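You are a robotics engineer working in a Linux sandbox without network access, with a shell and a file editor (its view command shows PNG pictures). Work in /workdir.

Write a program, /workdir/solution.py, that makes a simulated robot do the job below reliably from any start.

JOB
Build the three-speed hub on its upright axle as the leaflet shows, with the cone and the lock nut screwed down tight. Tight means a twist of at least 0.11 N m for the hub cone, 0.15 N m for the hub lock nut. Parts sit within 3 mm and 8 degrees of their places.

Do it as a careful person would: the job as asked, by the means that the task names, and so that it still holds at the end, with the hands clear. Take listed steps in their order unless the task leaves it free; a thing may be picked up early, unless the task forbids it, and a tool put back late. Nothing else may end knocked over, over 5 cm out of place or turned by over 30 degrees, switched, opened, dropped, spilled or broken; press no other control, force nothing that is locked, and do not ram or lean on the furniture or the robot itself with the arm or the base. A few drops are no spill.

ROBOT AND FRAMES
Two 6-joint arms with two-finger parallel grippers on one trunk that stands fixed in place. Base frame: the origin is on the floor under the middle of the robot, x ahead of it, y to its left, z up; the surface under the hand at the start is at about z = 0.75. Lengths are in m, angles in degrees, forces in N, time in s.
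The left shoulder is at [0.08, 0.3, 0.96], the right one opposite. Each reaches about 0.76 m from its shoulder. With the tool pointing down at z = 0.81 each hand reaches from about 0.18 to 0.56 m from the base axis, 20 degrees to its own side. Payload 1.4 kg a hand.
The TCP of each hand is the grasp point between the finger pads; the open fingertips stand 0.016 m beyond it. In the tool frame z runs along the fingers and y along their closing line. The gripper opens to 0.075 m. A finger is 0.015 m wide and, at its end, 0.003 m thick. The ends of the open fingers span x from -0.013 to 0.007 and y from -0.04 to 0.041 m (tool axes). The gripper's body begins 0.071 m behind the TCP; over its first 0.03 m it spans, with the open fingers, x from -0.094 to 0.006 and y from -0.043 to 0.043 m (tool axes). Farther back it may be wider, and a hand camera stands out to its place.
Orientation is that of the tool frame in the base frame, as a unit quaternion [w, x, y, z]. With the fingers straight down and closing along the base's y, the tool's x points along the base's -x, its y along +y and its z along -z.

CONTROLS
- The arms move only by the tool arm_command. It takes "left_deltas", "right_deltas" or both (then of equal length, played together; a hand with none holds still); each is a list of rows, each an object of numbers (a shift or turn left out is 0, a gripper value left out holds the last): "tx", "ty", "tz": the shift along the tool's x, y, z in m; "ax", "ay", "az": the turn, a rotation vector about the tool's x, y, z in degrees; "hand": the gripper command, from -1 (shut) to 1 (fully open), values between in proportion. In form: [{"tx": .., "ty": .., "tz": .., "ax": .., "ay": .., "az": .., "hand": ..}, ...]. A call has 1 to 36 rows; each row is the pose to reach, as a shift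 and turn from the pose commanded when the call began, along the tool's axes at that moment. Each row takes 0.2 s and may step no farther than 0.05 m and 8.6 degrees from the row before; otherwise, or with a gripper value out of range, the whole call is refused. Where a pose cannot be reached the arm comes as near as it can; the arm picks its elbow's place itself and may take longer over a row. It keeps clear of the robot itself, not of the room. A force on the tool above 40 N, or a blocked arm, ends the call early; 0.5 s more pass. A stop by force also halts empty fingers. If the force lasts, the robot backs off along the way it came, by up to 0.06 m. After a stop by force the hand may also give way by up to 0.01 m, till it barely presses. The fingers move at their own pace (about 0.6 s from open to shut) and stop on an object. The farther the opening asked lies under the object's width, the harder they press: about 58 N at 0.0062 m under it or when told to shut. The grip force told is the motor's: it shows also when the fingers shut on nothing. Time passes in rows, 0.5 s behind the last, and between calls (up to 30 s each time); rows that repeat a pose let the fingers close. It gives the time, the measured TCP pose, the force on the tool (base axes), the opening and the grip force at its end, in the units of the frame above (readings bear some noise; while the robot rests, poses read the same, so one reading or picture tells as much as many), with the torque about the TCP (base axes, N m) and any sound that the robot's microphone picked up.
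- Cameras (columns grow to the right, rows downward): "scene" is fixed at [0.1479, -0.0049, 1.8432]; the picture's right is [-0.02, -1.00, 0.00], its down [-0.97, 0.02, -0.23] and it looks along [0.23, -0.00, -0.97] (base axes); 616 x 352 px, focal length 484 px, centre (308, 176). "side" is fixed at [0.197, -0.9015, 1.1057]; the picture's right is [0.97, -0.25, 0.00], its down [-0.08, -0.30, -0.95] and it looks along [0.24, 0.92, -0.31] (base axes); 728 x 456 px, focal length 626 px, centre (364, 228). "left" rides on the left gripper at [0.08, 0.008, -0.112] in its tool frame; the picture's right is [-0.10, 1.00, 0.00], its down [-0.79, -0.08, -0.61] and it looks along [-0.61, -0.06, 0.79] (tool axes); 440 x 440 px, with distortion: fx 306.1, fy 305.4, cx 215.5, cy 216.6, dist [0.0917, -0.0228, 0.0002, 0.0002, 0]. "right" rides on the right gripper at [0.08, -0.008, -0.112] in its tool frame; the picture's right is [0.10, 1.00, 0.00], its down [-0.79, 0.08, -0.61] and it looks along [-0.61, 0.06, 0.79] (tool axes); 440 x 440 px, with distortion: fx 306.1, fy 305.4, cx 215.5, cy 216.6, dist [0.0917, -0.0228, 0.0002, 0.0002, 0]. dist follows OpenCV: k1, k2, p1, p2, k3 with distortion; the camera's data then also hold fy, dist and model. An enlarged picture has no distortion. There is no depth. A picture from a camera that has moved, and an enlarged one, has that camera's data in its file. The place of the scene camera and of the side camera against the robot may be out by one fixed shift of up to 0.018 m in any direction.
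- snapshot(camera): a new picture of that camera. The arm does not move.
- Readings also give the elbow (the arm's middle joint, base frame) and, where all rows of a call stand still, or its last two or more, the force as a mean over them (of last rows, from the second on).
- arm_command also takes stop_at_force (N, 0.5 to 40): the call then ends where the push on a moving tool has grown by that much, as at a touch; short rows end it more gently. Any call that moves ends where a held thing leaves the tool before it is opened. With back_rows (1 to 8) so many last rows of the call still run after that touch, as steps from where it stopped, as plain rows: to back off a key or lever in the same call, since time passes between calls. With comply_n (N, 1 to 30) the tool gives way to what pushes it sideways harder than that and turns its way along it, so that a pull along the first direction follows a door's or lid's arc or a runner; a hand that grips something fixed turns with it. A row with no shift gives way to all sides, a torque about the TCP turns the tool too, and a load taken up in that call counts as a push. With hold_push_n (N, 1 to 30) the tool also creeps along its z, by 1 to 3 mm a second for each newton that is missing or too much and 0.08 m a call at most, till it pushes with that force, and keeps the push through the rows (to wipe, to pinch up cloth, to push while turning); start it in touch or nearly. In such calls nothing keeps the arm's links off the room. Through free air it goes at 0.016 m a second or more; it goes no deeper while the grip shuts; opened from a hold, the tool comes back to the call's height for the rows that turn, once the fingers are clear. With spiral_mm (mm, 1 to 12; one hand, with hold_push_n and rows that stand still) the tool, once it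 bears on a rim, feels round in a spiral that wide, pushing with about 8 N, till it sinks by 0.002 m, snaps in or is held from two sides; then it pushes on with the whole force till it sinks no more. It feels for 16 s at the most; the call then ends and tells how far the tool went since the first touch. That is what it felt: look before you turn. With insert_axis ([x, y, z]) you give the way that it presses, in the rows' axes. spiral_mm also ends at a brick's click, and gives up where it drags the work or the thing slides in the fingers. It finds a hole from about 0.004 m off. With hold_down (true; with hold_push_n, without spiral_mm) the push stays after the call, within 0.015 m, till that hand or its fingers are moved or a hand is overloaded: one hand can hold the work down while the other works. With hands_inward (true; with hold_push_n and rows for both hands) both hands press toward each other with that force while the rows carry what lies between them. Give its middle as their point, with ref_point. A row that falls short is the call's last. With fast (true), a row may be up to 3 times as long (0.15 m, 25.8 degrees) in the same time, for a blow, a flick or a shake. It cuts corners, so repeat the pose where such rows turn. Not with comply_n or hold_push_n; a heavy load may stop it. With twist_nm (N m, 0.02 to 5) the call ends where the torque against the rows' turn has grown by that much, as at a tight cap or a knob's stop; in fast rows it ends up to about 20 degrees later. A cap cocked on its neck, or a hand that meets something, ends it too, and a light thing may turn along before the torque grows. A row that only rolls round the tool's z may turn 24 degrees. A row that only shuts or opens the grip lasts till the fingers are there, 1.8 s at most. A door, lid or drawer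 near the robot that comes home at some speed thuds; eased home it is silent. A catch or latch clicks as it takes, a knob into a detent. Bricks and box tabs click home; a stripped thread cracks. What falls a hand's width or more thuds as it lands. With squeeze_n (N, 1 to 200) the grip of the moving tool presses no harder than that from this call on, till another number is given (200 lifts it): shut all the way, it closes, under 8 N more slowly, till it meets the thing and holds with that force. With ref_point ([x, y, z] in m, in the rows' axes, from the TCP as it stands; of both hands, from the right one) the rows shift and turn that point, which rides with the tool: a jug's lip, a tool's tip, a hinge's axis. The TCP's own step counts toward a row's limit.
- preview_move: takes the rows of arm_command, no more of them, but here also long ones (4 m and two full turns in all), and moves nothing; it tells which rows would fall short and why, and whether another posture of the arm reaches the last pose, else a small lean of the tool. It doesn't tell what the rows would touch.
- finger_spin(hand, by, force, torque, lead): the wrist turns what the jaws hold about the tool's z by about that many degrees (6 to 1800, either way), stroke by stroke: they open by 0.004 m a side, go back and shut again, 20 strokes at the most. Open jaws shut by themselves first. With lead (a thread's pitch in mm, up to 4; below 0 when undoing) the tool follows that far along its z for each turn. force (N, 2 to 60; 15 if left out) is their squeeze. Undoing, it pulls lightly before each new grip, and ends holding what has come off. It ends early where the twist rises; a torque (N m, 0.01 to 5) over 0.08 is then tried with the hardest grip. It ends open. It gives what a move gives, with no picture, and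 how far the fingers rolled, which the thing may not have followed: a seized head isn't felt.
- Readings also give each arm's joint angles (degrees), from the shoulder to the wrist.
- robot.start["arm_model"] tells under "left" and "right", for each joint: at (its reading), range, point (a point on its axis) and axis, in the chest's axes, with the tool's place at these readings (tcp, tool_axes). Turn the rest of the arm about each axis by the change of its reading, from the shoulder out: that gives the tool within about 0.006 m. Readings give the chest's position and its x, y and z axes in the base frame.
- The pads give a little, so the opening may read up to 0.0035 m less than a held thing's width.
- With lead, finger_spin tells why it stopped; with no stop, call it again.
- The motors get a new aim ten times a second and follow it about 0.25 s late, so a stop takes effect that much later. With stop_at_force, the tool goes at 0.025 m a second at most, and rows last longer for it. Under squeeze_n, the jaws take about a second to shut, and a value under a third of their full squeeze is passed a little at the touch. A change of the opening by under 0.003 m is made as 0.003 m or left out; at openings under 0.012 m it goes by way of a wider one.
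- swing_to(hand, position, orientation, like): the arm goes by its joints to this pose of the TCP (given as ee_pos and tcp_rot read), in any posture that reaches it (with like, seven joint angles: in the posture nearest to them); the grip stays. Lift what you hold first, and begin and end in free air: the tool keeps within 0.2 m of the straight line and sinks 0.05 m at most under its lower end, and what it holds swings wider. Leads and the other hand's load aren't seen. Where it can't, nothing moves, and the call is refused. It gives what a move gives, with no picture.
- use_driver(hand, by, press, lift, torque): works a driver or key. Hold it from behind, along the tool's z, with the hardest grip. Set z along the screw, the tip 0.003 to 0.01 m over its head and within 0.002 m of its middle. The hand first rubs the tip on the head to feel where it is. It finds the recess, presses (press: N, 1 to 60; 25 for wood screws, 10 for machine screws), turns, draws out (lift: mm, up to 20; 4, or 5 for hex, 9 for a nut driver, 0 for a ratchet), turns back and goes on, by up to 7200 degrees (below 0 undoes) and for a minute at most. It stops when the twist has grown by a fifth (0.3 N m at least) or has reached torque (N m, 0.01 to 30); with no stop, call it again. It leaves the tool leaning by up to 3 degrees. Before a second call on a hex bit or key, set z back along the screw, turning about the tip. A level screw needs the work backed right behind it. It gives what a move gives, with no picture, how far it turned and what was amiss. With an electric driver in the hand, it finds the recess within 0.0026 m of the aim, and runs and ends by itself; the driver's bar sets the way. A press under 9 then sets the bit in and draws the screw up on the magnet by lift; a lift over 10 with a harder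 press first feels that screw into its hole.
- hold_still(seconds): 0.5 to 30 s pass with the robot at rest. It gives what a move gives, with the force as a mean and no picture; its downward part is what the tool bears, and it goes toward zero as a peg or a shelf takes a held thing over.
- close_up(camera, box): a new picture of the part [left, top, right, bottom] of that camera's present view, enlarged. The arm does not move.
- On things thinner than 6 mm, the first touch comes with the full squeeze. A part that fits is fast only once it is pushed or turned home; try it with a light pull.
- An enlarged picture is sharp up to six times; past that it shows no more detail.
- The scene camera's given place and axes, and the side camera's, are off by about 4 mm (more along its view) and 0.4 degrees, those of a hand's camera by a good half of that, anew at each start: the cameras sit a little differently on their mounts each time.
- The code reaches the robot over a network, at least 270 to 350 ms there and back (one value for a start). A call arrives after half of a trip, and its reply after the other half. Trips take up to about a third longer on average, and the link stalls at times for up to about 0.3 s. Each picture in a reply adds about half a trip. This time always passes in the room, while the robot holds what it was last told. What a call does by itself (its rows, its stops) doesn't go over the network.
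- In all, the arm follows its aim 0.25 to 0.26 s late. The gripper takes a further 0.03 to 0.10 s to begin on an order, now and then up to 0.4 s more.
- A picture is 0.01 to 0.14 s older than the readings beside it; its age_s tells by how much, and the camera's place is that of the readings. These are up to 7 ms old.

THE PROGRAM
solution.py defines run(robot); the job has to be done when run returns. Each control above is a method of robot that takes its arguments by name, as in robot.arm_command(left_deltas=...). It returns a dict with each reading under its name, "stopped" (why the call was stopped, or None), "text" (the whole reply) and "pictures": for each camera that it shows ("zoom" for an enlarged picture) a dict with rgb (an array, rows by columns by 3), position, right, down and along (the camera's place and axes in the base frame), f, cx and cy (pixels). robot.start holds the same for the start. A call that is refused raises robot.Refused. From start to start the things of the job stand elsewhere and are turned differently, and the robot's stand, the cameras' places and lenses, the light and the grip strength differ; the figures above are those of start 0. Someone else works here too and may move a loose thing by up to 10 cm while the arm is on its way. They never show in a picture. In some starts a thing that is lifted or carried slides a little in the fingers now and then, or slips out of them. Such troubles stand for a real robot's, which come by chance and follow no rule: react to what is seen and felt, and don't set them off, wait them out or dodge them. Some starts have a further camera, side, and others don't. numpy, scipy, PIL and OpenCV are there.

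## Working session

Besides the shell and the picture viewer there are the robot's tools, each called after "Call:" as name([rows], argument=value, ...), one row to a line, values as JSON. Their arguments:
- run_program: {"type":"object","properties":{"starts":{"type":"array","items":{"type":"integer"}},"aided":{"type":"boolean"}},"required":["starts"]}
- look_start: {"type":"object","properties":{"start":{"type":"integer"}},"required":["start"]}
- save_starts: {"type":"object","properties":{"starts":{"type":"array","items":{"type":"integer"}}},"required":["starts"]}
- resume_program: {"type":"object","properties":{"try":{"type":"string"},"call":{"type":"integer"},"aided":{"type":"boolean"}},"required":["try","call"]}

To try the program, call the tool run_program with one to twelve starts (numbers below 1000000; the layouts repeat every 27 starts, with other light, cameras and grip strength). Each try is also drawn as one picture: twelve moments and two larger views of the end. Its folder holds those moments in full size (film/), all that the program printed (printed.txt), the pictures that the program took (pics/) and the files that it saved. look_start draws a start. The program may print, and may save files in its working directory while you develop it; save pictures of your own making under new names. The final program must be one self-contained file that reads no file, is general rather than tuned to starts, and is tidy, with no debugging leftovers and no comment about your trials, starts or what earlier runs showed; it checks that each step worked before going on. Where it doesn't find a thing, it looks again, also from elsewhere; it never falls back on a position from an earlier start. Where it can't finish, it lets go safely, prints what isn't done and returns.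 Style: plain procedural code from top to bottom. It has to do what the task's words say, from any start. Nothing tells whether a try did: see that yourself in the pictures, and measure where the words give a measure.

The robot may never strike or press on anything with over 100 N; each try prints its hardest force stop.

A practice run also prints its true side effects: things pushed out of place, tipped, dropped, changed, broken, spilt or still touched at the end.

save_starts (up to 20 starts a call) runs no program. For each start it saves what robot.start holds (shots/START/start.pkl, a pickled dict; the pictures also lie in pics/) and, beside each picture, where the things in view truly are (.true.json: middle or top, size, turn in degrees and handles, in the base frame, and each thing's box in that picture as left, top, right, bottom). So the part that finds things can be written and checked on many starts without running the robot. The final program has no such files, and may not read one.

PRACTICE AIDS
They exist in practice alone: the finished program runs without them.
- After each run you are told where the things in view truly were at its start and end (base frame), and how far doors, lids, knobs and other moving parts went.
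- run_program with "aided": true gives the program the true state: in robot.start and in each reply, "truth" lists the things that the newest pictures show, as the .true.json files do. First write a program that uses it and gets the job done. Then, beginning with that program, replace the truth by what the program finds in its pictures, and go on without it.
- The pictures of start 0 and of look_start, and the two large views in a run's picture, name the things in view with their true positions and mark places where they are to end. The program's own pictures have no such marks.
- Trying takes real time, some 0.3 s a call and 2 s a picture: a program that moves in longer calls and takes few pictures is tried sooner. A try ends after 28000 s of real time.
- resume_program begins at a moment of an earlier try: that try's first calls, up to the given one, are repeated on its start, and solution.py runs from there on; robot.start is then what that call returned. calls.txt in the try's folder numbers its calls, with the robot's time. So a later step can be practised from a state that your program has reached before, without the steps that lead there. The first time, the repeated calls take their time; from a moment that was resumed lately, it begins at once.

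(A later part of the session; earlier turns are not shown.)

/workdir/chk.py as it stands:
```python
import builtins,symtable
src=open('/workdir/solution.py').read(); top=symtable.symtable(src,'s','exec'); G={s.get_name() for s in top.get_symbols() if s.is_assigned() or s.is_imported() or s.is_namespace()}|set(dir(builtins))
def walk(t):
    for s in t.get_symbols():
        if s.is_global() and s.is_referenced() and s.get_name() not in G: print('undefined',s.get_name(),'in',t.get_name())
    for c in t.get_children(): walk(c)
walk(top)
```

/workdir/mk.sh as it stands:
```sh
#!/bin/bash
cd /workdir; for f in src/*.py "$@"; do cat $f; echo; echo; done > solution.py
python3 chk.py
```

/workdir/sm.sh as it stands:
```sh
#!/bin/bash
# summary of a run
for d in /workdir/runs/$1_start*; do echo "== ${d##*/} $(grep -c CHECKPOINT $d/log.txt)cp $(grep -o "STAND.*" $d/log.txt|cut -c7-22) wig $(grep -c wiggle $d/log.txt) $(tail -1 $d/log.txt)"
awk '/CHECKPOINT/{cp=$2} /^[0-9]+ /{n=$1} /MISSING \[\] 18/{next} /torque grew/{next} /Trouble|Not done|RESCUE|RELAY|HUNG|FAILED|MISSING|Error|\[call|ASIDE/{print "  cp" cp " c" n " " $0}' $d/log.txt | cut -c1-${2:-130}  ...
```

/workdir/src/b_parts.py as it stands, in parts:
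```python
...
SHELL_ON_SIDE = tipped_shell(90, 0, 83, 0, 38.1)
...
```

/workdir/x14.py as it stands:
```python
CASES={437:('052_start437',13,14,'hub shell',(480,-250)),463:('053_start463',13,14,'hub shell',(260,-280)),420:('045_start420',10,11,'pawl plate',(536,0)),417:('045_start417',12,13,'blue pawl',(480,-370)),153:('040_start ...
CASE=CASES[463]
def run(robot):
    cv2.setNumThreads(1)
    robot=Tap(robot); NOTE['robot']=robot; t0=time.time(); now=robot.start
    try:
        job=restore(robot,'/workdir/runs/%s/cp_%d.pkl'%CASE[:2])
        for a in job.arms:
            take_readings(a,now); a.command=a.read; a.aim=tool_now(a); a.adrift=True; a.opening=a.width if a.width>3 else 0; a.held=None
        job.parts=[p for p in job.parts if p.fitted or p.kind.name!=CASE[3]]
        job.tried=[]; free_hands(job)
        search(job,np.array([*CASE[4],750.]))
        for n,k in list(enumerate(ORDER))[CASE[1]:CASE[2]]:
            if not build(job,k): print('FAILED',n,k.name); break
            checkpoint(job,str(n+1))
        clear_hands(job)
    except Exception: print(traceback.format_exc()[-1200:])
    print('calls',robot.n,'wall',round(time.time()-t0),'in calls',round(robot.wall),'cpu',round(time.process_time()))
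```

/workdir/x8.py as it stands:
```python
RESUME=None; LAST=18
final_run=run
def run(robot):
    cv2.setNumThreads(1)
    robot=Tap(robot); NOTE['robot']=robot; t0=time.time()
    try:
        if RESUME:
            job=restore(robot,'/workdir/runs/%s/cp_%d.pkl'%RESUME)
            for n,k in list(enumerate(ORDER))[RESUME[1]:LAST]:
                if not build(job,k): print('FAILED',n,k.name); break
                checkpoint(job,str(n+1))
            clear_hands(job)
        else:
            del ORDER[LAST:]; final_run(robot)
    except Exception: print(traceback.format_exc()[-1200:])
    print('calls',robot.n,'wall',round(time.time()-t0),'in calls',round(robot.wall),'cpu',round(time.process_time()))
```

Call:
resume_program(try="053_start463", call=1276)

```text
start 463: the program ran to its end; ended at 2151 s after 250 calls; force stops 0; side effects: none; picture: runs/059_start463/film.png
truly, at the start (base frame, m): large hub ball cage middle [0.521, -0.019, 0.753], turned -146.0 degrees; sprocket driver middle [0.281, 0.369, 0.762], turned 65.0 degrees; brass ball ring middle [0.4, 0.411, 0.756], turned -141.0 degrees; red clutch spring middle [0.483, 0.205, 0.754], turned -54.0 degrees; sliding clutch middle [0.53, 0.081, 0.754], turned 172.0 degrees; planet carrier middle [0.514, 0.31, 0.764], turned 1.0 degrees; toothed gear ring middle [0.45, -0.027, 0.771], turned -49.0 degrees; pawl plate middle [0.562, 0.217, 0.759], turned 24.0 degrees; hub shell middle [0.371, -0.248, 0.792], turned -91.0 degrees; small hub ball cage middle [0.384, 0.039, 0.753], turned 85.0 degrees; green axle spacer middle [0.305, 0.021, 0.754], turned -109.0 degrees; planet gear middle [0.294, 0.25, 0.756], turned -77.0 degrees; planet gear middle [0.391, -0.098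, 0.756], turned -163.0 degrees; planet gear middle [0.269, 0.303, 0.756], turned 144.0 degrees; blue pawl middle [0.365, 0.172, 0.755], turned -48.0 degrees; blue pawl middle [0.341, 0.206, 0.755], turned -46.0 degrees
truly, at the end (base frame, m): sprocket driver middle [0.445, 0.095, 0.793], turned -19.0 degrees; brass ball ring middle [0.444, 0.095, 0.795], turned -133.0 degrees; toothed gear ring middle [0.445, 0.095, 0.822], turned -19.0 degrees; pawl plate middle [0.445, 0.095, 0.851], turned -163.0 degrees; hub shell middle [0.445, 0.095, 0.835], turned -84.0 degrees; small hub ball cage middle [0.384, 0.039, 0.753], turned 85.0 degrees; green axle spacer middle [0.305, 0.021, 0.754], turned -109.0 degrees; blue pawl middle [0.431, 0.085, 0.855], turned -164.0 degrees; blue pawl middle [0.458, 0.104, 0.855], turned 17.0 degrees; hub cone middle [0.34, -0.09, 0.755], turned -76.0 degrees; hub lock nut middle [0.314, 0.083, 0.754], turned 165.0 degrees
```

```bash
cd /workdir; d=$(ls -d runs/0*_start463 | tail -1); echo $d; grep -v " steer " $d/log.txt | grep -v -E "preview|measure|line up|adrift|wiggle|identify|look|scan" | cut -c1-250 | head -24
```

```text
runs/059_start463
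1263 1805 FOUND tipped hub shell [209.01 -294.65] -0.0 0.68
1289 1805 TURNOVER tipped hub shell right 30 320 4.0 -30 [360.26 -167.27 820.93] 75.9
1297 1837 width 11.0 56.6
1299 1838 hand right tipped hub shell 0.48 [-0.23 -0.8 -0.95 0.28 -0.24 -0.]
1309 1853 lower 13.47 [0.1 0.9 55.4 -3.5] [-0.6 -0.6 50.6 -1.9] [-1.7 -0.7 46.2 -1.1] [-1. -0.2 40.7 -2.] [-1.1 -0.1 35.4 -2.2] [-1.3 -1.4 34.6 0.3] [-1.2 -1.3 34.4 1.5]
1322 1867 lower -10.37 [0.1 -0.5 34.2 2.5] [-0.2 -3.2 33.3 3.5] [-0.8 -5.2 30.8 2.5] [-1. -5.3 25.5 3.1] [-1.4 -4.8 25.1 6.] [-1.3 -5. 24.6 7.2] [-3.9 -7.5 23.1 9.6] [-7. -9.3 19.8 5.6] [0.9 -3.2 -0.1 1.1] [0.4 -3.3 -8.2 4.8] [-0.5 -4.6 -9.2 2.9] [-0
1322 1867 peek [359.3 -165.5 791.1] [360.3 -167.3 783.1] 2.9 6.7 [0.5, 3.6, 4.2]
1333 1884 FOUND tipped hub shell [379.44 -209.83] -95.44 0.48
1333 1884 TURNOVER tipped hub shell right 50 180 4.0 -30 [296.28 -232.93 843.94] 46.52
1342 1907 width 36.5 57.3
1344 1909 hand right tipped hub shell 0.81 [-0.13 0.73 0.97 -0.29 -0.69 0.73]
1358 1928 lower 26.01 [0.7 0.5 74.7 -1.9] [1.8 0.9 70.1 -1.8] [1.2 0.5 64.6 -2.1] [0.7 0.5 60.1 -2.] [1. -0.9 55.2 -2.3] [0.3 0.3 49.7 -0.7] [0.3 -0. 44.8 -3.7] [1. 0.8 39.9 -2.7] [0.5 1.3 35.7 -1.2] [0.4 1.2 33.8 0.8] [0.5 1.1 33.6 3.6]
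1358 1928 peek [300.7 -228. 845.3] [296.3 -232.9 843.1] 36.5 57.2 [0.5, 0.5, 3.6]
1367 1940 FOUND hub shell [315.46 -207.14] 0.0 0.6
1372 1940 WAY hub shell right 45 50 4.0 25.75 3.83
Trouble: the hub shell is not where it lay.
1383 1964 FOUND hub shell [253.34 -282.06] 0.0 0.74
1390 1978 WAY hub shell right 40 80 4.0 35.75 5.36
1398 1992 width 36.5 57.0
1400 1993 hand right hub shell 0.74 [0.89 1.03 0.89 -0.04 -0.65 0.]
1406 2007 anchor left stand 0.76 [-0.12 -0.41 -0.49 -0.02 0.05 -0.13]
1407 2007 hand right hub shell 0.65 [-4.11 -3.25 0.66 -2.38 2.93 -0.]
1415 2017 hand right hub shell 0.57 [-29.24 -21.12 6.19 -15.51 22.48 0.38]
Trouble: the hub shell does not sit right in the fingers.
```

```bash
cd /workdir; cat x14.py > x16.py; cat >> x16.py <<'E'
all_tilts=tilts
def tilts(job,part):
    return (w for w in all_tilts(job,part) if part.kind is not SHELL_ON_SIDE or w.end>=w.pitch)
def seat_held_part(*a): raise RuntimeError('enough')
E
./mk.sh zdev.py x16.py
```

```text
(no output)
```

Call:
resume_program(try="053_start463", call=1276)

```text
start 463: the program ran to its end; ended at 2011 s after 169 calls; force stops 0; side effects: gearhub shell is still touched; picture: runs/060_start463/film.png
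truly, at the start (base frame, m): large hub ball cage middle [0.521, -0.019, 0.753], turned -146.0 degrees; sprocket driver middle [0.281, 0.369, 0.762], turned 65.0 degrees; brass ball ring middle [0.4, 0.411, 0.756], turned -141.0 degrees; red clutch spring middle [0.483, 0.205, 0.754], turned -54.0 degrees; sliding clutch middle [0.53, 0.081, 0.754], turned 172.0 degrees; planet carrier middle [0.514, 0.31, 0.764], turned 1.0 degrees; toothed gear ring middle [0.45, -0.027, 0.771], turned -49.0 degrees; pawl plate middle [0.562, 0.217, 0.759], turned 24.0 degrees; hub shell middle [0.371, -0.248, 0.792], turned -91.0 degrees; small hub ball cage middle [0.384, 0.039, 0.753], turned 85.0 degrees; green axle spacer middle [0.305, 0.021, 0.754], turned -109.0 degrees; planet gear middle [0.294, 0.25, 0.756], turned -77.0 degrees; planet gear middle [0.391, -0.098, 0.756], turned -163.0 degrees; planet gear middle [0.269, 0.303, 0.756], turned 144.0 degrees; blue pawl middle [0.365, 0.172, 0.755], turned -48.0 degrees; blue pawl middle [0.341, 0.206, 0.755], turned -46.0 degrees
truly, at the end (base frame, m): sprocket driver middle [0.445, 0.095, 0.793], turned -19.0 degrees; brass ball ring middle [0.444, 0.095, 0.795], turned -133.0 degrees; toothed gear ring middle [0.445, 0.095, 0.822], turned -19.0 degrees; pawl plate middle [0.445, 0.095, 0.851], turned -163.0 degrees; hub shell middle [0.439, 0.089, 0.958], turned 72.0 degrees; small hub ball cage middle [0.384, 0.039, 0.753], turned 85.0 degrees; green axle spacer middle [0.305, 0.021, 0.754], turned -109.0 degrees; blue pawl middle [0.431, 0.085, 0.855], turned -164.0 degrees; blue pawl middle [0.458, 0.104, 0.855], turned 17.0 degrees; hub cone middle [0.34, -0.09, 0.755], turned -76.0 degrees; hub lock nut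 middle [0.314, 0.083, 0.754], turned 165.0 degrees; hub leaflet middle [0.735, 0.101, 0.883], turned -98.0 degrees
```

```bash
cd /workdir; d=$(ls -d runs/0*_start463 | tail -1); echo $d; grep -v " steer " $d/log.txt | grep -v -E "preview|measure|line up|adrift|wiggle|identify|look|scan" | cut -c1-250 | head -26
```

```text
runs/060_start463
1263 1806 FOUND tipped hub shell [209.01 -294.82] -0.0 0.68
1315 1806 TURNOVER tipped hub shell right 30 320 4.0 -30 [382.12 -145.56 820.93] 110.02
1325 1848 width 10.4 57.2
1327 1849 hand right tipped hub shell 0.49 [-1.28 -1.69 -0.48 -0.31 0.64 0.]
1334 1862 lower 13.41 [0.4 0.1 53.9 -1.8] [0.7 0.7 48.7 -1.1] [1.5 0.7 44.7 1.2] [0.9 -1.7 44.9 0.7]
Trouble: the tipped hub shell slipped out of the fingers.
1353 1886 FOUND tipped hub shell [410.85 -161.17] -27.99 0.44
1353 1886 TURNOVER tipped hub shell right -10 0 4.0 70 [482.23 -87.86 837.37] 26.69
1372 1920 width 36.5 56.7
1374 1921 hand right tipped hub shell 0.59 [1.09 -1.85 -4.1 -0.62 -5.75 3.58]
1385 1937 lower 26.77 [-1.5 -0.1 60.7 2.4] [-1.2 -0.5 56.2 -0.8] [-2. -1.1 51.6 -1.1] [-2.5 -0.8 45.4 -0.9] [-1.6 -0.6 41.2 -1.1] [-2.6 -0.9 35.8 0.] [-0.4 1.2 35.1 -2.8] [2.7 2.6 35.1 1.8]
1385 1937 peek [475.5 -92.4 841.9] [482.2 -87.9 854.4] 36.5 55.4 [-0.4, -1.0, 1.8]
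1394 1950 FOUND hub shell [465.8 -103.24] 0.0 0.57
1394 1950 WAY hub shell left 35 320 4.0 -8.72 2.7
Trouble: the hub shell is not where it lay.
1407 1978 FOUND hub shell [405.46 -175.21] 0.0 0.54
1407 1978 WAY hub shell right 45 20 4.0 25.75 3.32
1415 1996 width 36.5 56.9
1418 1999 hand right hub shell 0.67 [0.21 -0.21 1.08 0.08 -0.98 0.]
1423 2010 anchor left stand 0.73 [0.51 -0.38 -1.49 -0.08 -0.09 -0.09]
1424 2010 hand right hub shell 0.64 [0.7 0.69 -3.96 0.54 -0.65 -0.]
Traceback (most recent call last):
  File "solution.py", line 2705, in run
    if not build(job,k): print('FAILED',n,k.name); break
           ~~~~~^^^^^^^
  File "solution.py", line 2546, in build
```

```bash
cd /workdir; rm -rf src_060; cp -r src src_060; ./mk.sh zdev.py x8.py; python3 fin.py
```

```text
2561 lines; longest 130 False
```

Call:
run_program(starts=[503,504,505,506,507,508,509,510,511,512,487,488])

```text
start 503: the program ran to its end; ended at 2155 s after 1448 calls; force stops 0; side effects: none; picture: runs/061_start503/film.png
truly, at the start (base frame, m): large hub ball cage middle [0.357, -0.014, 0.753], turned 100.0 degrees; sprocket driver middle [0.485, 0.12, 0.762], turned 82.0 degrees; brass ball ring middle [0.494, 0.225, 0.756], turned 113.0 degrees; red clutch spring middle [0.394, 0.197, 0.754], turned 53.0 degrees; sliding clutch middle [0.421, 0.263, 0.754], turned -8.0 degrees; planet carrier middle [0.295, 0.071, 0.764], turned -57.0 degrees; toothed gear ring middle [0.42, -0.208, 0.771], turned -92.0 degrees; pawl plate middle [0.338, -0.087, 0.759], turned 66.0 degrees; hub shell middle [0.342, -0.309, 0.792], turned 178.0 degrees; small hub ball cage middle [0.452, -0.318, 0.753], turned 57.0 degrees; green axle spacer middle [0.236,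 -0.042, 0.754], turned -34.0 degrees; planet gear middle [0.384, 0.406, 0.756], turned 42.0 degrees; planet gear middle [0.576, 0.011, 0.756], turned -161.0 degrees; blue pawl middle [0.635, -0.32, 0.755], turned -147.0 degrees; blue pawl middle [0.275, 0.006, 0.755], turned -135.0 degrees; hub cone middle [0.525, 0.027, 0.755], turned -161.0 degrees
truly, at the end (base frame, m): large hub ball cage middle [0.445, -0.005, 0.782], turned 78.0 degrees; sprocket driver middle [0.445, -0.005, 0.793], turned 84.0 degrees; brass ball ring middle [0.445, -0.006, 0.795], turned 102.0 degrees; red clutch spring middle [0.445, -0.005, 0.81], turned 48.0 degrees; sliding clutch middle [0.445, -0.005, 0.819], turned -33.0 degrees; planet carrier middle [0.445, -0.005, 0.836], turned 10.0 degrees; toothed gear ring middle [0.445, -0.005, 0.822], turned -91.0 degrees; pawl plate middle [0.445, -0.005, 0.851], turned 9.0 degrees; hub shell middle [0.445, -0.005, 0.835], turned -154.0 degrees; small hub ball cage middle [0.445, -0.005, 0.876], turned 77.0 degrees; green axle spacer middle [0.446, -0.005, 0.895], turned -148.0 degrees; planet gear middle [0.434, -0.014, 0.837], turned 74.0 degrees; planet gear middle [0.442, 0.009, 0.837], turned 79.0 degrees; blue pawl middle [0.459, 0.003, 0.855], turned 14.0 degrees; blue pawl middle [0.431, -0.012, 0.855], turned -170.0 degrees; hub cone middle [0.445, -0.005, 0.886], turned -110.0 degrees

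start 504: the program ran to its end; ended at 2958 s after 1895 calls; force stops 0; side effects: none; picture: runs/061_start504/film.png
truly, at the start (base frame, m): large hub ball cage middle [0.608, 0.103, 0.753], turned 44.0 degrees; sprocket driver middle [0.575, 0.323, 0.762], turned -20.0 degrees; brass ball ring middle [0.463, 0.412, 0.756], turned -146.0 degrees; red clutch spring middle [0.344, 0.193, 0.754], turned -179.0 degrees; sliding clutch middle [0.494, 0.241, 0.754], turned 46.0 degrees; planet carrier middle [0.685, 0.387, 0.764], turned 128.0 degrees; toothed gear ring middle [0.409, 0.137, 0.771], turned 145.0 degrees; pawl plate middle [0.387, 0.275, 0.759], turned -159.0 degrees; hub shell middle [0.433, -0.222, 0.792], turned 77.0 degrees; small hub ball cage middle [0.525, -0.029, 0.753], turned 9.0 degrees; green axle spacer middle [0.599, -0.21, 0.754], turned 161.0 degrees; planet gear middle [0.618, 0.253, 0.756], turned -144.0 degrees; planet gear middle [0.448, 0.077, 0.756], turned 84.0 degrees; blue pawl middle [0.563, -0.051, 0.755], turned -60.0 degrees; hub cone middle [0.526, 0.167, 0.755], turned -84.0 degrees; hub lock nut middle [0.54, 0.085, 0.754], turned 162.0 degrees
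truly, at the end (base frame, m): large hub ball cage middle [0.495, 0.095, 0.782], turned 58.0 degrees; sprocket driver middle [0.495, 0.095, 0.793], turned -44.0 degrees; brass ball ring middle [0.495, 0.095, 0.795], turned 109.0 degrees; sliding clutch middle [0.495, 0.095, 0.819], turned 12.0 degrees; planet carrier middle [0.495, 0.095, 0.836], turned 23.0 degrees; toothed gear ring middle [0.494, 0.094, 0.822], turned 150.0 degrees; hub shell middle [0.495, 0.095, 0.835], turned 103.0 degrees; small hub ball cage middle [0.495, 0.095, 0.876], turned 20.0 degrees; green axle spacer middle [0.495, 0.094, 0.895], turned -177.0 degrees; planet gear middle [0.486, 0.084, 0.837], turned -88.0 degrees; planet gear middle [0.509, 0.093, 0.837], turned -116.0 degrees; blue pawl middle [0.483, 0.084, 0.855], turned -156.0 degrees; hub cone middle [0.495, 0.095, 0.886], turned 5.0 degrees; hub lock nut middle [0.495, 0.095, 0.903], turned 59.0 degrees; stabiliser nut middle [0.095, -0.47, 0.754], turned 180.0 degrees

start 505: the program ran to its end; ended at 2324 s after 1423 calls; force stops 0; side effects: none; picture: runs/061_start505/film.png
truly, at the start (base frame, m): large hub ball cage middle [0.279, 0.044, 0.753], turned -15.0 degrees; sprocket driver middle [0.446, 0.224, 0.762], turned -44.0 degrees; brass ball ring middle [0.464, 0.388, 0.756], turned -19.0 degrees; red clutch spring middle [0.622, -0.049, 0.754], turned 4.0 degrees; sliding clutch middle [0.589, 0.123, 0.754], turned 92.0 degrees; planet carrier middle [0.63, 0.042, 0.764], turned 8.0 degrees; toothed gear ring middle [0.406, -0.135, 0.771], turned -180.0 degrees; pawl plate middle [0.492, -0.179, 0.759], turned 71.0 degrees; hub shell middle [0.505, -0.091, 0.793], turned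 -36.0 degrees; small hub ball cage middle [0.412, -0.288, 0.753], turned 151.0 degrees; green axle spacer middle [0.626, -0.215, 0.754], turned 152.0 degrees; planet gear middle [0.356, -0.175, 0.756], turned 151.0 degrees; planet gear middle [0.557, 0.052, 0.756], turned 135.0 degrees; blue pawl middle [0.315, -0.333, 0.755], turned 70.0 degrees; hub cone middle [0.551, -0.32, 0.755], turned -25.0 degrees; hub lock nut middle [0.349, 0.037, 0.754], turned -16.0 degrees
truly, at the end (base frame, m): sprocket driver middle [0.495, -0.005, 0.793], turned -54.0 degrees; brass ball ring middle [0.495, -0.005, 0.795], turned -55.0 degrees; red clutch spring middle [0.495, -0.005, 0.81], turned -18.0 degrees; sliding clutch middle [0.495, -0.005, 0.819], turned 115.0 degrees; planet carrier middle [0.495, -0.005, 0.836], turned -45.0 degrees; toothed gear ring middle [0.494, -0.005, 0.822], turned -179.0 degrees; pawl plate middle [0.495, -0.005, 0.851], turned -165.0 degrees; hub shell middle [0.495, -0.005, 0.835], turned -44.0 degrees; small hub ball cage middle [0.495, -0.005, 0.876], turned 172.0 degrees; green axle spacer middle [0.495, -0.005, 0.895], turned 163.0 degrees; planet gear middle [0.498, -0.019, 0.837], turned -89.0 degrees; blue pawl middle [0.482, -0.014, 0.855], turned -164.0 degrees; hub cone middle [0.495, -0.005, 0.886], turned 1.0 degrees; hub lock nut middle [0.495, -0.005, 0.903], turned -7.0 degrees; stabiliser nut middle [0.095, -0.57, 0.754], turned 180.0 degrees

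start 506: the program ran to its end; ended at 2169 s after 1393 calls; force stops 0; side effects: none; picture: runs/061_start506/film.png
truly, at the start (base frame, m): large hub ball cage middle [0.342, 0.313, 0.753], turned -101.0 degrees; sprocket driver middle [0.302, -0.049, 0.762], turned 14.0 degrees; brass ball ring middle [0.442, 0.249, 0.756], turned 169.0 degrees; red clutch spring middle [0.384, -0.105, 0.754], turned -150.0 degrees; sliding clutch middle [0.391, 0.023, 0.754], turned -26.0 degrees; planet carrier middle [0.573, 0.347, 0.764], turned -72.0 degrees; toothed gear ring middle [0.283, 0.04, 0.771], turned 138.0 degrees; pawl plate middle [0.421, -0.305, 0.759], turned 48.0 degrees; hub shell middle [0.56, -0.386, 0.792], turned 118.0 degrees; small hub ball cage middle [0.463, -0.077, 0.753], turned 20.0 degrees; green axle spacer middle [0.518, -0.121, 0.754], turned 115.0 degrees; planet gear middle [0.392, 0.131, 0.756], turned 48.0 degrees; planet gear middle [0.248, 0.154, 0.756], turned -143.0 degrees; planet gear middle [0.283, 0.284, 0.756], turned 56.0 degrees; blue pawl middle [0.432, 0.167, 0.755], turned 76.0 degrees; blue pawl middle [0.467, -0.15, 0.755], turned 148.0 degrees
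truly, at the end (base frame, m): large hub ball cage middle [0.445, -0.005, 0.782], turned -122.0 degrees; sprocket driver middle [0.445, -0.005, 0.793], turned 86.0 degrees; brass ball ring middle [0.445, -0.005, 0.795], turned 140.0 degrees; red clutch spring middle [0.445, -0.005, 0.81], turned -160.0 degrees; sliding clutch middle [0.445, -0.005, 0.819], turned 8.0 degrees; planet carrier middle [0.445, -0.005, 0.836], turned 153.0 degrees; toothed gear ring middle [0.444, -0.005, 0.822], turned 96.0 degrees; pawl plate middle [0.445, -0.005, 0.851], turned 154.0 degrees; hub shell middle [0.445, -0.005, 0.835], turned 155.0 degrees; small hub ball cage middle [0.445, -0.005, 0.876], turned -55.0 degrees; green axle spacer middle [0.445, -0.005, 0.895], turned 110.0 degrees; planet gear middle [0.459, -0.004, 0.837], turned -99.0 degrees; planet gear middle [0.436, 0.007, 0.837], turned 73.0 degrees; planet gear middle [0.438, -0.017, 0.837], turned -177.0 degrees; blue pawl middle [0.428, -0.003, 0.855], turned 153.0 degrees; blue pawl middle [0.461, -0.007, 0.855], turned -23.0 degrees

start 507: the program ran to its end; ended at 1633 s after 1059 calls; force stops 0; side effects: none; picture: runs/061_start507/film.png
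truly, at the start (base frame, m): large hub ball cage middle [0.372, 0.281, 0.753], turned -174.0 degrees; sprocket driver middle [0.455, -0.041, 0.762], turned -85.0 degrees; brass ball ring middle [0.483, 0.526, 0.756], turned -15.0 degrees; red clutch spring middle [0.514, 0.109, 0.754], turned 60.0 degrees; sliding clutch middle [0.505, 0.406, 0.754], turned -121.0 degrees; planet carrier middle [0.445, 0.171, 0.764], turned -3.0 degrees; toothed gear ring middle [0.257, -0.173, 0.771], turned -115.0 degrees; pawl plate middle [0.367, 0.21, 0.759], turned 175.0 degrees; hub shell middle [0.552, -0.169, 0.792], turned 6.0 degrees; small hub ball cage middle [0.365, -0.158, 0.753], turned -39.0 degrees; green axle spacer middle [0.446, -0.173, 0.754], turned -59.0 degrees; planet gear middle [0.403, 0.459, 0.756], turned 4.0 degrees; planet gear middle [0.541, 0.454, 0.756], turned 106.0 degrees; planet gear middle [0.458, 0.271, 0.756], turned 68.0 degrees; blue pawl middle [0.555, 0.142, 0.755], turned 101.0 degrees; blue pawl middle [0.41, 0.266, 0.755], turned -9.0 degrees
truly, at the end (base frame, m): large hub ball cage middle [0.445, 0.095, 0.782], turned -174.0 degrees; sprocket driver middle [0.445, 0.095, 0.793], turned -98.0 degrees; brass ball ring middle [0.445, 0.095, 0.795], turned -73.0 degrees; red clutch spring middle [0.445, 0.095, 0.81], turned 134.0 degrees; sliding clutch middle [0.445, 0.095, 0.819], turned 120.0 degrees; planet carrier middle [0.445, 0.095, 0.836], turned 18.0 degrees; toothed gear ring middle [0.446, 0.095, 0.822], turned -159.0 degrees; pawl plate middle [0.445, 0.094, 0.851], turned 18.0 degrees; hub shell middle [0.433, 0.093, 0.881], turned -32.0 degrees; small hub ball cage middle [0.365, -0.158, 0.753], turned -39.0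 degrees; green axle spacer middle [0.446, -0.173, 0.754], turned -59.0 degrees; planet gear middle [0.436, 0.084, 0.837], turned 31.0 degrees; planet gear middle [0.459, 0.092, 0.837], turned -108.0 degrees; blue pawl middle [0.458, 0.104, 0.855], turned 19.0 degrees; blue pawl middle [0.432, 0.085, 0.855], turned -162.0 degrees; hub cone middle [0.253, 0.038, 0.755], turned 46.0 degrees

start 508: the program ran to its end; ended at 2288 s after 1398 calls; force stops 0; side effects: none; picture: runs/061_start508/film.png
truly, at the start (base frame, m): large hub ball cage middle [0.43, -0.136, 0.753], turned 38.0 degrees; sprocket driver middle [0.306, 0.203, 0.762], turned 38.0 degrees; brass ball ring middle [0.458, 0.25, 0.756], turned -106.0 degrees; red clutch spring middle [0.375, -0.137, 0.754], turned 144.0 degrees; sliding clutch middle [0.505, -0.057, 0.754], turned 61.0 degrees; planet carrier middle [0.343, 0.364, 0.764], turned -44.0 degrees; toothed gear ring middle [0.54, -0.348, 0.771], turned 29.0 degrees; pawl plate middle [0.395, 0.155, 0.759], turned 165.0 degrees; hub shell middle [0.561, -0.447, 0.792], turned 52.0 degrees; small hub ball cage middle [0.519, -0.199, 0.753], turned -120.0 degrees; green axle spacer middle [0.472, -0.372, 0.754], turned 133.0 degrees; planet gear middle [0.505, -0.106, 0.756], turned 180.0 degrees; planet gear middle [0.241, 0.046, 0.756], turned -52.0 degrees; planet gear middle [0.429, 0.1, 0.756], turned -96.0 degrees; hub cone middle [0.443, -0.256, 0.755], turned 23.0 degrees; hub lock nut middle [0.274, -0.162, 0.754], turned -159.0 degrees
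truly, at the end (base frame, m): large hub ball cage middle [0.445, -0.055, 0.782], turned -13.0 degrees; sprocket driver middle [0.445, -0.055, 0.793], turned 70.0 degrees; brass ball ring middle [0.445, -0.055, 0.795], turned -119.0 degrees; red clutch spring middle [0.445, -0.055, 0.81], turned 129.0 degrees; sliding clutch middle [0.445, -0.055, 0.819], turned 66.0 degrees; planet carrier middle [0.445, -0.055, 0.836], turned -30.0 degrees; toothed gear ring middle [0.445, -0.055, 0.822], turned 52.0 degrees; pawl plate middle [0.445, -0.056, 0.851], turned -30.0 degrees; hub shell middle [0.445, -0.055, 0.835], turned 86.0 degrees; small hub ball cage middle [0.445, -0.055, 0.876], turned -121.0 degrees; green axle spacer middle [0.446, -0.055, 0.895], turned 153.0 degrees; planet gear middle [0.452, -0.043, 0.837], turned 20.0 degrees; planet gear middle [0.431, -0.056, 0.837], turned 27.0 degrees; planet gear middle [0.452, -0.068, 0.837], turned -35.0 degrees; blue pawl middle [0.428, -0.053, 0.855], turned 150.0 degrees; hub cone middle [0.445, -0.055, 0.886], turned 28.0 degrees

start 509: the program ran to its end; ended at 2499 s after 1544 calls; force stops 0; side effects: none; picture: runs/061_start509/film.png
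truly, at the start (base frame, m): large hub ball cage middle [0.622, 0.083, 0.753], turned 122.0 degrees; sprocket driver middle [0.662, 0.405, 0.762], turned 2.0 degrees; brass ball ring middle [0.546, 0.45, 0.756], turned 117.0 degrees; red clutch spring middle [0.548, -0.007, 0.754], turned -47.0 degrees; sliding clutch middle [0.367, 0.234, 0.754], turned 107.0 degrees; planet carrier middle [0.386, 0.305, 0.764], turned -134.0 degrees; toothed gear ring middle [0.454, 0.207, 0.771], turned -76.0 degrees; pawl plate middle [0.399, 0.002, 0.759], turned -141.0 degrees; hub shell middle [0.527, -0.276, 0.792], turned 7.0 degrees; small hub ball cage middle [0.61, -0.077, 0.753], turned -65.0 degrees; green axle spacer middle [0.448, -0.079, 0.754], turned 22.0 degrees; planet gear middle [0.452, 0.304, 0.756], turned -30.0 degrees; planet gear middle [0.451, 0.123, 0.756], turned -116.0 degrees; hub cone middle [0.591, 0.132, 0.755], turned 108.0 degrees; hub lock nut middle [0.378, -0.179, 0.754], turned 43.0 degrees; stabiliser nut middle [0.095, -0.47, 0.754], turned 180.0 degrees
truly, at the end (base frame, m): large hub ball cage middle [0.495, 0.095, 0.782], turned 151.0 degrees; sprocket driver middle [0.495, 0.095, 0.793], turned -25.0 degrees; brass ball ring middle [0.495, 0.095, 0.795], turned 83.0 degrees; red clutch spring middle [0.495, 0.095, 0.81], turned -2.0 degrees; toothed gear ring middle [0.494, 0.095, 0.822], turned -83.0 degrees; pawl plate middle [0.495, 0.095, 0.851], turned -24.0 degrees; hub shell middle [0.494, 0.095, 0.835], turned 42.0 degrees; small hub ball cage middle [0.495, 0.095, 0.876], turned -48.0 degrees; green axle spacer middle [0.496, 0.095, 0.895], turned 55.0 degrees; planet gear middle [0.481, 0.094, 0.837], turned -42.0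 degrees; planet gear middle [0.503, 0.083, 0.837], turned 13.0 degrees; blue pawl middle [0.479, 0.096, 0.855], turned 156.0 degrees; hub cone middle [0.495, 0.095, 0.886], turned 142.0 degrees; hub lock nut middle [0.495, 0.095, 0.903], turned 50.0 degrees; stabiliser nut middle [0.095, -0.47, 0.754], turned 180.0 degrees; pink stabiliser wheel middle [0.11, -0.59, 0.766], turned 180.0 degrees

start 510: the program ran to its end; ended at 379 s after 234 calls; force stops 0; side effects: none; picture: runs/061_start510/film.png
truly, at the start (base frame, m): large hub ball cage middle [0.511, 0.121, 0.753], turned 101.0 degrees; sprocket driver middle [0.433, 0.319, 0.762], turned -176.0 degrees; brass ball ring middle [0.501, 0.416, 0.756], turned -12.0 degrees; red clutch spring middle [0.314, 0.116, 0.754], turned 154.0 degrees; sliding clutch middle [0.295, 0.356, 0.754], turned -32.0 degrees; planet carrier middle [0.428, 0.06, 0.764], turned 156.0 degrees; toothed gear ring middle [0.483, -0.288, 0.771], turned -52.0 degrees; pawl plate middle [0.602, 0.085, 0.759], turned 91.0 degrees; hub shell middle [0.669, -0.277, 0.792], turned 64.0 degrees; small hub ball cage middle [0.354, -0.019, 0.753], turned -115.0 degrees; green axle spacer middle [0.506, -0.057, 0.754], turned -100.0 degrees; planet gear middle [0.367, 0.279, 0.756], turned -80.0 degrees; planet gear middle [0.596, 0.18, 0.756], turned -136.0 degrees; planet gear middle [0.573, 0.326, 0.756], turned -120.0 degrees; blue pawl middle [0.54, 0.062, 0.755], turned 155.0 degrees; hub cone middle [0.361, -0.138, 0.755], turned 69.0 degrees
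truly, at the end (base frame, m): large hub ball cage middle [0.511, 0.121, 0.753], turned 101.0 degrees; sprocket driver middle [0.433, 0.319, 0.762], turned -176.0 degrees; brass ball ring middle [0.501, 0.416, 0.756], turned -12.0 degrees; red clutch spring middle [0.314, 0.116, 0.754], turned 154.0 degrees; sliding clutch middle [0.295, 0.356, 0.754], turned -32.0 degrees; planet carrier middle [0.428, 0.06, 0.764], turned 156.0 degrees; toothed gear ring middle [0.483, -0.288, 0.771], turned -52.0 degrees; pawl plate middle [0.602, 0.085, 0.759], turned 91.0 degrees; hub shell middle [0.669, -0.277, 0.792], turned 64.0 degrees; small hub ball cage middle [0.354, -0.019, 0.753], turned -115.0 degrees; green axle spacer middle [0.506, -0.057, 0.754], turned -100.0 degrees; planet gear middle [0.596, 0.18, 0.756], turned -136.0 degrees; blue pawl middle [0.536, 0.063, 0.754], turned -102.0 degrees; hub cone middle [0.361, -0.138, 0.755], turned 69.0 degrees; hub lock nut middle [0.599, -0.072, 0.754], turned -153.0 degrees

start 511: the program ran to its end; ended at 2615 s after 1601 calls; force stops 0; side effects: none; picture: runs/061_start511/film.png
truly, at the start (base frame, m): large hub ball cage middle [0.359, -0.037, 0.753], turned -5.0 degrees; sprocket driver middle [0.663, 0.341, 0.762], turned 62.0 degrees; brass ball ring middle [0.464, 0.321, 0.756], turned 3.0 degrees; red clutch spring middle [0.36, 0.224, 0.754], turned 28.0 degrees; sliding clutch middle [0.491, -0.063, 0.754], turned -88.0 degrees; planet carrier middle [0.493, 0.097, 0.764], turned 178.0 degrees; toothed gear ring middle [0.511, -0.173, 0.771], turned 29.0 degrees; pawl plate middle [0.619, -0.008, 0.759], turned 54.0 degrees; hub shell middle [0.504, -0.336, 0.792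], turned -54.0 degrees; small hub ball cage middle [0.576, -0.198, 0.753], turned 159.0 degrees; green axle spacer middle [0.487, 0.022, 0.754], turned 75.0 degrees; planet gear middle [0.694, 0.121, 0.756], turned -159.0 degrees; planet gear middle [0.361, 0.052, 0.756], turned -135.0 degrees; planet gear middle [0.388, 0.018, 0.756], turned -67.0 degrees; blue pawl middle [0.391, -0.201, 0.755], turned 90.0 degrees; blue pawl middle [0.397, -0.228, 0.755], turned 106.0 degrees
truly, at the end (base frame, m): large hub ball cage middle [0.545, -0.005, 0.782], turned 20.0 degrees; sprocket driver middle [0.545, -0.005, 0.793], turned 41.0 degrees; brass ball ring middle [0.545, -0.005, 0.795], turned -20.0 degrees; red clutch spring middle [0.545, -0.005, 0.81], turned -4.0 degrees; sliding clutch middle [0.545, -0.005, 0.819], turned -127.0 degrees; planet carrier middle [0.545, -0.005, 0.836], turned -154.0 degrees; toothed gear ring middle [0.545, -0.005, 0.822], turned 41.0 degrees; pawl plate middle [0.546, -0.005, 0.851], turned -154.0 degrees; hub shell middle [0.545, -0.005, 0.835], turned -13.0 degrees; small hub ball cage middle [0.545, -0.005, 0.876], turned 168.0 degrees; green axle spacer middle [0.545, -0.005, 0.895], turned 62.0 degrees; planet gear middle [0.554, 0.007, 0.837], turned 86.0 degrees; planet gear middle [0.531, -0.004, 0.837], turned -106.0 degrees; planet gear middle [0.552, -0.017, 0.837], turned 0.0 degrees; blue pawl middle [0.534, -0.016, 0.855], turned -154.0 degrees; blue pawl middle [0.557, 0.007, 0.855], turned 26.0 degrees

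start 512: the program ran to its end; ended at 2230 s after 1419 calls; force stops 0; side effects: none; picture: runs/061_start512/film.png
truly, at the start (base frame, m): large hub ball cage middle [0.317, 0.11, 0.753], turned 28.0 degrees; sprocket driver middle [0.564, 0.336, 0.762], turned 45.0 degrees; brass ball ring middle [0.373, 0.208, 0.756], turned -10.0 degrees; red clutch spring middle [0.538, 0.121, 0.754], turned -157.0 degrees; sliding clutch middle [0.53, -0.082, 0.754], turned 31.0 degrees; planet carrier middle [0.409, -0.092, 0.764], turned 105.0 degrees; toothed gear ring middle [0.347, -0.183, 0.771], turned -138.0 degrees; pawl plate middle [0.44, 0.086, 0.759], turned 128.0 degrees; hub shell middle [0.552, -0.397, 0.792], turned -34.0 degrees; small hub ball cage middle [0.529, -0.169, 0.753], turned 120.0 degrees; green axle spacer middle [0.731, -0.271, 0.754], turned -27.0 degrees; planet gear middle [0.355, 0.268, 0.756], turned -51.0 degrees; planet gear middle [0.5, 0.071, 0.756], turned -22.0 degrees; blue pawl middle [0.428, -0.209, 0.755], turned 17.0 degrees; hub cone middle [0.531, -0.283, 0.755], turned 113.0 degrees; hub lock nut middle [0.428, -0.365, 0.754], turned 109.0 degrees
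truly, at the end (base frame, m): large hub ball cage middle [0.495, -0.005, 0.782], turned 52.0 degrees; sprocket driver middle [0.495, -0.005, 0.793], turned 13.0 degrees; brass ball ring middle [0.495, -0.004, 0.795], turned -15.0 degrees; red clutch spring middle [0.495, -0.005, 0.81], turned -162.0 degrees; sliding clutch middle [0.495, -0.005, 0.819], turned 68.0 degrees; planet carrier middle [0.495, -0.005, 0.836], turned 85.0 degrees; toothed gear ring middle [0.494, -0.005, 0.822], turned -132.0 degrees; pawl plate middle [0.495, -0.005, 0.851], turned -35.0 degrees; hub shell middle [0.495, -0.005, 0.835], turned 3.0 degrees; small hub ball cage middle [0.495, -0.005, 0.876], turned 125.0 degrees; green axle spacer middle [0.496, -0.005, 0.895], turned 36.0 degrees; planet gear middle [0.481, -0.004, 0.837], turned 5.0 degrees; planet gear middle [0.503, 0.006, 0.837], turned -154.0 degrees; blue pawl middle [0.51, -0.01, 0.855], turned -32.0 degrees; blue pawl middle [0.479, -0.001, 0.855], turned 146.0 degrees; hub cone middle [0.495, -0.005, 0.886], turned 136.0 degrees

start 487: the program ran to its end; ended at 2294 s after 1451 calls; force stops 0; side effects: none; picture: runs/061_start487/film.png
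truly, at the start (base frame, m): large hub ball cage middle [0.229, 0.26, 0.753], turned -20.0 degrees; sprocket driver middle [0.463, 0.133, 0.762], turned 166.0 degrees; brass ball ring middle [0.33, 0.386, 0.756], turned 57.0 degrees; red clutch spring middle [0.591, 0.263, 0.754], turned 163.0 degrees; sliding clutch middle [0.502, -0.035, 0.754], turned -65.0 degrees; planet carrier middle [0.396, 0.297, 0.764], turned 58.0 degrees; toothed gear ring middle [0.294, 0.108, 0.771], turned -141.0 degrees; pawl plate middle [0.519, -0.356, 0.759], turned 11.0 degrees; hub shell middle [0.334, -0.277, 0.792], turned 92.0 degrees; small hub ball cage middle [0.451, -0.165, 0.753], turned -147.0 degrees; green axle spacer middle [0.327, -0.382, 0.754], turned -96.0 degrees; planet gear middle [0.301, -0.204, 0.756], turned 33.0 degrees; planet gear middle [0.41, -0.072, 0.756], turned 57.0 degrees; planet gear middle [0.507, 0.334, 0.756], turned 39.0 degrees; blue pawl middle [0.403, 0.023, 0.755], turned 11.0 degrees; blue pawl middle [0.515, -0.265, 0.755], turned 7.0 degrees
truly, at the end (base frame, m): large hub ball cage middle [0.445, -0.005, 0.782], turned 62.0 degrees; sprocket driver middle [0.445, -0.005, 0.793], turned 169.0 degrees; brass ball ring middle [0.445, -0.005, 0.795], turned -12.0 degrees; red clutch spring middle [0.445, -0.005, 0.81], turned 138.0 degrees; sliding clutch middle [0.445, -0.005, 0.819], turned 164.0 degrees; planet carrier middle [0.445, -0.005, 0.836], turned 30.0 degrees; toothed gear ring middle [0.445, -0.005, 0.822], turned -176.0 degrees; pawl plate middle [0.445, -0.005, 0.851], turned 151.0 degrees; hub shell middle [0.445, -0.005, 0.835], turned 110.0 degrees; small hub ball cage middle [0.445, -0.005, 0.876], turned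 -149.0 degrees; green axle spacer middle [0.445, -0.005, 0.895], turned -34.0 degrees; planet gear middle [0.437, -0.017, 0.837], turned 72.0 degrees; planet gear middle [0.438, 0.007, 0.837], turned -30.0 degrees; blue pawl middle [0.429, -0.002, 0.855], turned 151.0 degrees; blue pawl middle [0.46, -0.008, 0.855], turned -25.0 degrees; hub cone middle [0.445, -0.005, 0.886], turned 91.0 degrees

start 488: the program ran to its end; ended at 2227 s after 1423 calls; force stops 0; side effects: none; picture: runs/061_start488/film.png
truly, at the start (base frame, m): large hub ball cage middle [0.449, 0.323, 0.753], turned 81.0 degrees; sprocket driver middle [0.466, 0.151, 0.762], turned 60.0 degrees; brass ball ring middle [0.311, 0.34, 0.756], turned -134.0 degrees; red clutch spring middle [0.26, 0.01, 0.754], turned -167.0 degrees; sliding clutch middle [0.495, 0.445, 0.754], turned 40.0 degrees; planet carrier middle [0.201, 0.113, 0.764], turned -23.0 degrees; toothed gear ring middle [0.379, 0.134, 0.771], turned 19.0 degrees; pawl plate middle [0.538, -0.295, 0.759], turned 126.0 degrees; hub shell middle [0.229, -0.261, 0.792], turned 158.0 degrees; small hub ball cage middle [0.276, -0.132, 0.753], turned 40.0 degrees; green axle spacer middle [0.327, 0.045, 0.754], turned 78.0 degrees; planet gear middle [0.346, 0.21, 0.756], turned -87.0 degrees; planet gear middle [0.378, 0.357, 0.756], turned -24.0 degrees; planet gear middle [0.446, 0.368, 0.756], turned -172.0 degrees; hub cone middle [0.482, -0.068, 0.755], turned -46.0 degrees; hub lock nut middle [0.35, -0.058, 0.754], turned 12.0 degrees
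truly, at the end (base frame, m): sprocket driver middle [0.395, 0.045, 0.793], turned 71.0 degrees; brass ball ring middle [0.396, 0.045, 0.795], turned 161.0 degrees; red clutch spring middle [0.395, 0.045, 0.81], turned 131.0 degrees; planet carrier middle [0.395, 0.045, 0.836], turned -147.0 degrees; toothed gear ring middle [0.395, 0.045, 0.822], turned 33.0 degrees; pawl plate middle [0.395, 0.044, 0.851], turned -28.0 degrees; hub shell middle [0.395, 0.045, 0.835], turned 144.0 degrees; small hub ball cage middle [0.395, 0.045, 0.876], turned 104.0 degrees; green axle spacer middle [0.394, 0.045, 0.895], turned 121.0 degrees; blue pawl middle [0.379, 0.047, 0.855], turned 154.0 degrees; blue pawl middle [0.411, 0.042, 0.855], turned -26.0 degrees; hub cone middle [0.395, 0.045, 0.886], turned -58.0 degrees; hub lock nut middle [0.395, 0.045, 0.903], turned -29.0 degrees; hub leaflet middle [0.677, 0.061, 0.883], turned -80.0 degrees
```

```bash
cd /workdir; ./sm.sh 061 140 12
```

```text
== 061_start487 19cp [437.93 -7.27] wig 1 calls 1451 wall 3144 in calls 2862 cpu 192
  cp4 c315 315 436 RELAY sliding clutch right 10 0 4.0 [300. -7.27] inf
  cp10 c685 Trouble: the pawl plate is not where it lay.
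  cp10 c697 Trouble: the tipped pawl plate is not where it lay.
  cp11 c761 761 1107 RELAY blue pawl right 20 270 4.0 [325.02 -28.62] inf
  cp12 c849 849 1241 RELAY blue pawl right 45 270 2.5 [325.02 -8.62] inf
== 061_start488 19cp [393.04 52.07] wig 2 calls 1423 wall 2997 in calls 2727 cpu 179
  cp5 c409 Trouble: the right arm has no clear way.
  cp5 c429 429 574 RELAY planet carrier right 45 60 4.0 [420. -147.93] 6.34
  cp12 c848 848 1206 RELAY blue pawl right 10 180 4.0 [404.5 -125.33] inf
== 061_start503 19cp [436.52 -3.17] wig 1 calls 1448 wall 3020 in calls 2758 cpu 171
  cp3 c261 Trouble: the red spring is not where it lay.
  cp12 c815 815 1113 RELAY blue pawl right 0 90 4.0 [316.32 0.51] inf
== 061_start504 19cp [489.39 107.57] wig 29 calls 1895 wall 4131 in calls 3793 cpu 248
  cp0 c114 114 159 RESCUE lock nut left -10 0 4.0 5.4
  cp2 c388 Trouble: the brass ball ring does not sit right in the fingers.
     x1
  cp12 c1219 1219 1781 RELAY blue pawl right 30 0 4.0 [417.4 -67.92] inf
  cp15 c1465    [call 1467 arm_command] stopped=stopped in row 4 (left hand): the held thing left the tool; the commanded pose is now the me
  cp15 c1465 Trouble: the hub cone slipped out of the fingers.
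  cp15 c1507    [call 1508 arm_command] stopped=stopped in row 4 (left hand): the held thing left the tool; the commanded pose is now the me
  cp15 c1507 Trouble: the hub cone slipped out of the fingers.
== 061_start505 19cp [489.11 1.06] wig 7 calls 1423 wall 3249 in calls 2980 cpu 180
  cp2 c221    [call 223 arm_command] stopped=stopped in row 7 (left hand): the held thing left the tool; the commanded pose is now the measu
  cp2 c221 Trouble: the brass ball ring slipped out of the fingers.
== 061_start506 19cp [444.96 -16.27] wig 1 calls 1393 wall 2936 in calls 2657 cpu 190
  cp1 c177 Trouble: the sprocket driver is not where it lay.
  cp15 c1009 1009 1417 RELAY hub cone left 50 270 4.0 [320. 3.73] 6.64
== 061_start507 14cp [439.01 106.52] wig 2 calls 1059 wall 2247 in calls 1980 cpu 175
  cp12 c773 773 1134 RELAY blue pawl left 20 270 4.0 [474.98 -32.13] inf
  cp13 c909    [call 910 arm_command] stopped=stopped in row 6 (right hand): the held thing left the tool; the commanded pose is now the mea
  cp13 c909 Trouble: the hub shell slipped out of the fingers.
  cp13 c1015 Trouble: no hub shell is to be seen.
     x12
  cp13 c1057 Not done: hub shell, small ball cage, hub cone, green spacer, lock nut.
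== 061_start508 19cp [440.65 -57.66] wig 3 calls 1398 wall 3147 in calls 2878 cpu 174
  cp0 c105 105 156 RESCUE sliding clutch right 20 180 4.0 0
  cp0 c110 Trouble: the sliding clutch is not where it lay.
  cp12 c840 840 1238 RELAY blue pawl left 20 180 4.0 [345.02 43.69] inf
== 061_start509 19cp [483.75 95.34] wig 16 calls 1544 wall 3357 in calls 3055 cpu 205
  cp0 c100 100 145 RESCUE blue pawl left 20 180 4.0 5.4
  cp0 c110    [call 111 arm_command] stopped=stopped in row 2 (left hand): the held thing left the tool; the commanded pose is now the measu
  cp0 c111 Trouble: the blue pawl was missed by the fingers.
  cp0 c120 120 182 RESCUE blue pawl right 25 180 4.0 5.4
  cp0 c141 Trouble: the blue pawl was missed by the fingers.
  cp0 c149 149 227 RESCUE blue pawl left 40 180 4.0 0
  cp3 c482 Trouble: the red spring can't be lined up.
== 061_start510 1cp [492.39 48.49] wig 0 calls 234 wall 516 in calls 359 cpu 77
  cp0 c116 116 171 RESCUE blue pawl left 0 180 4.0 5.4
  cp0 c135 Trouble: the blue pawl is not where it lay.
  cp0 c148 Trouble: the tipped blue pawl lies where no hand can stand it up.
     x12
  cp0 c232 Not done: large ball cage, sprocket driver, brass ball ring, red spring, sliding clutch, planet carrier, planet gear, planet gear
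== 061_start511 19cp [546.76 -14.24] wig 11 calls 1601 wall 3561 in calls 3261 cpu 207
  cp0 c119 119 177 RESCUE pawl plate right 45 0 2.5 0
  cp9 c691 Trouble: the gear ring is not where it lay.
  cp17 c1425    [call 1426 arm_command] stopped=stopped in row 3 (right hand): the held thing left the tool; the commanded pose is now the m
== 061_start512 19cp [492.01 2.66] wig 6 calls 1419 wall 3086 in calls 2813 cpu 177
  cp12 c836 836 1152 RELAY blue pawl right 20 270 4.0 [385.02 1.31] inf
  cp16 c1174 1174 1736 RELAY green spacer right 50 0 4.0 [360. 2.66] 6.53
```

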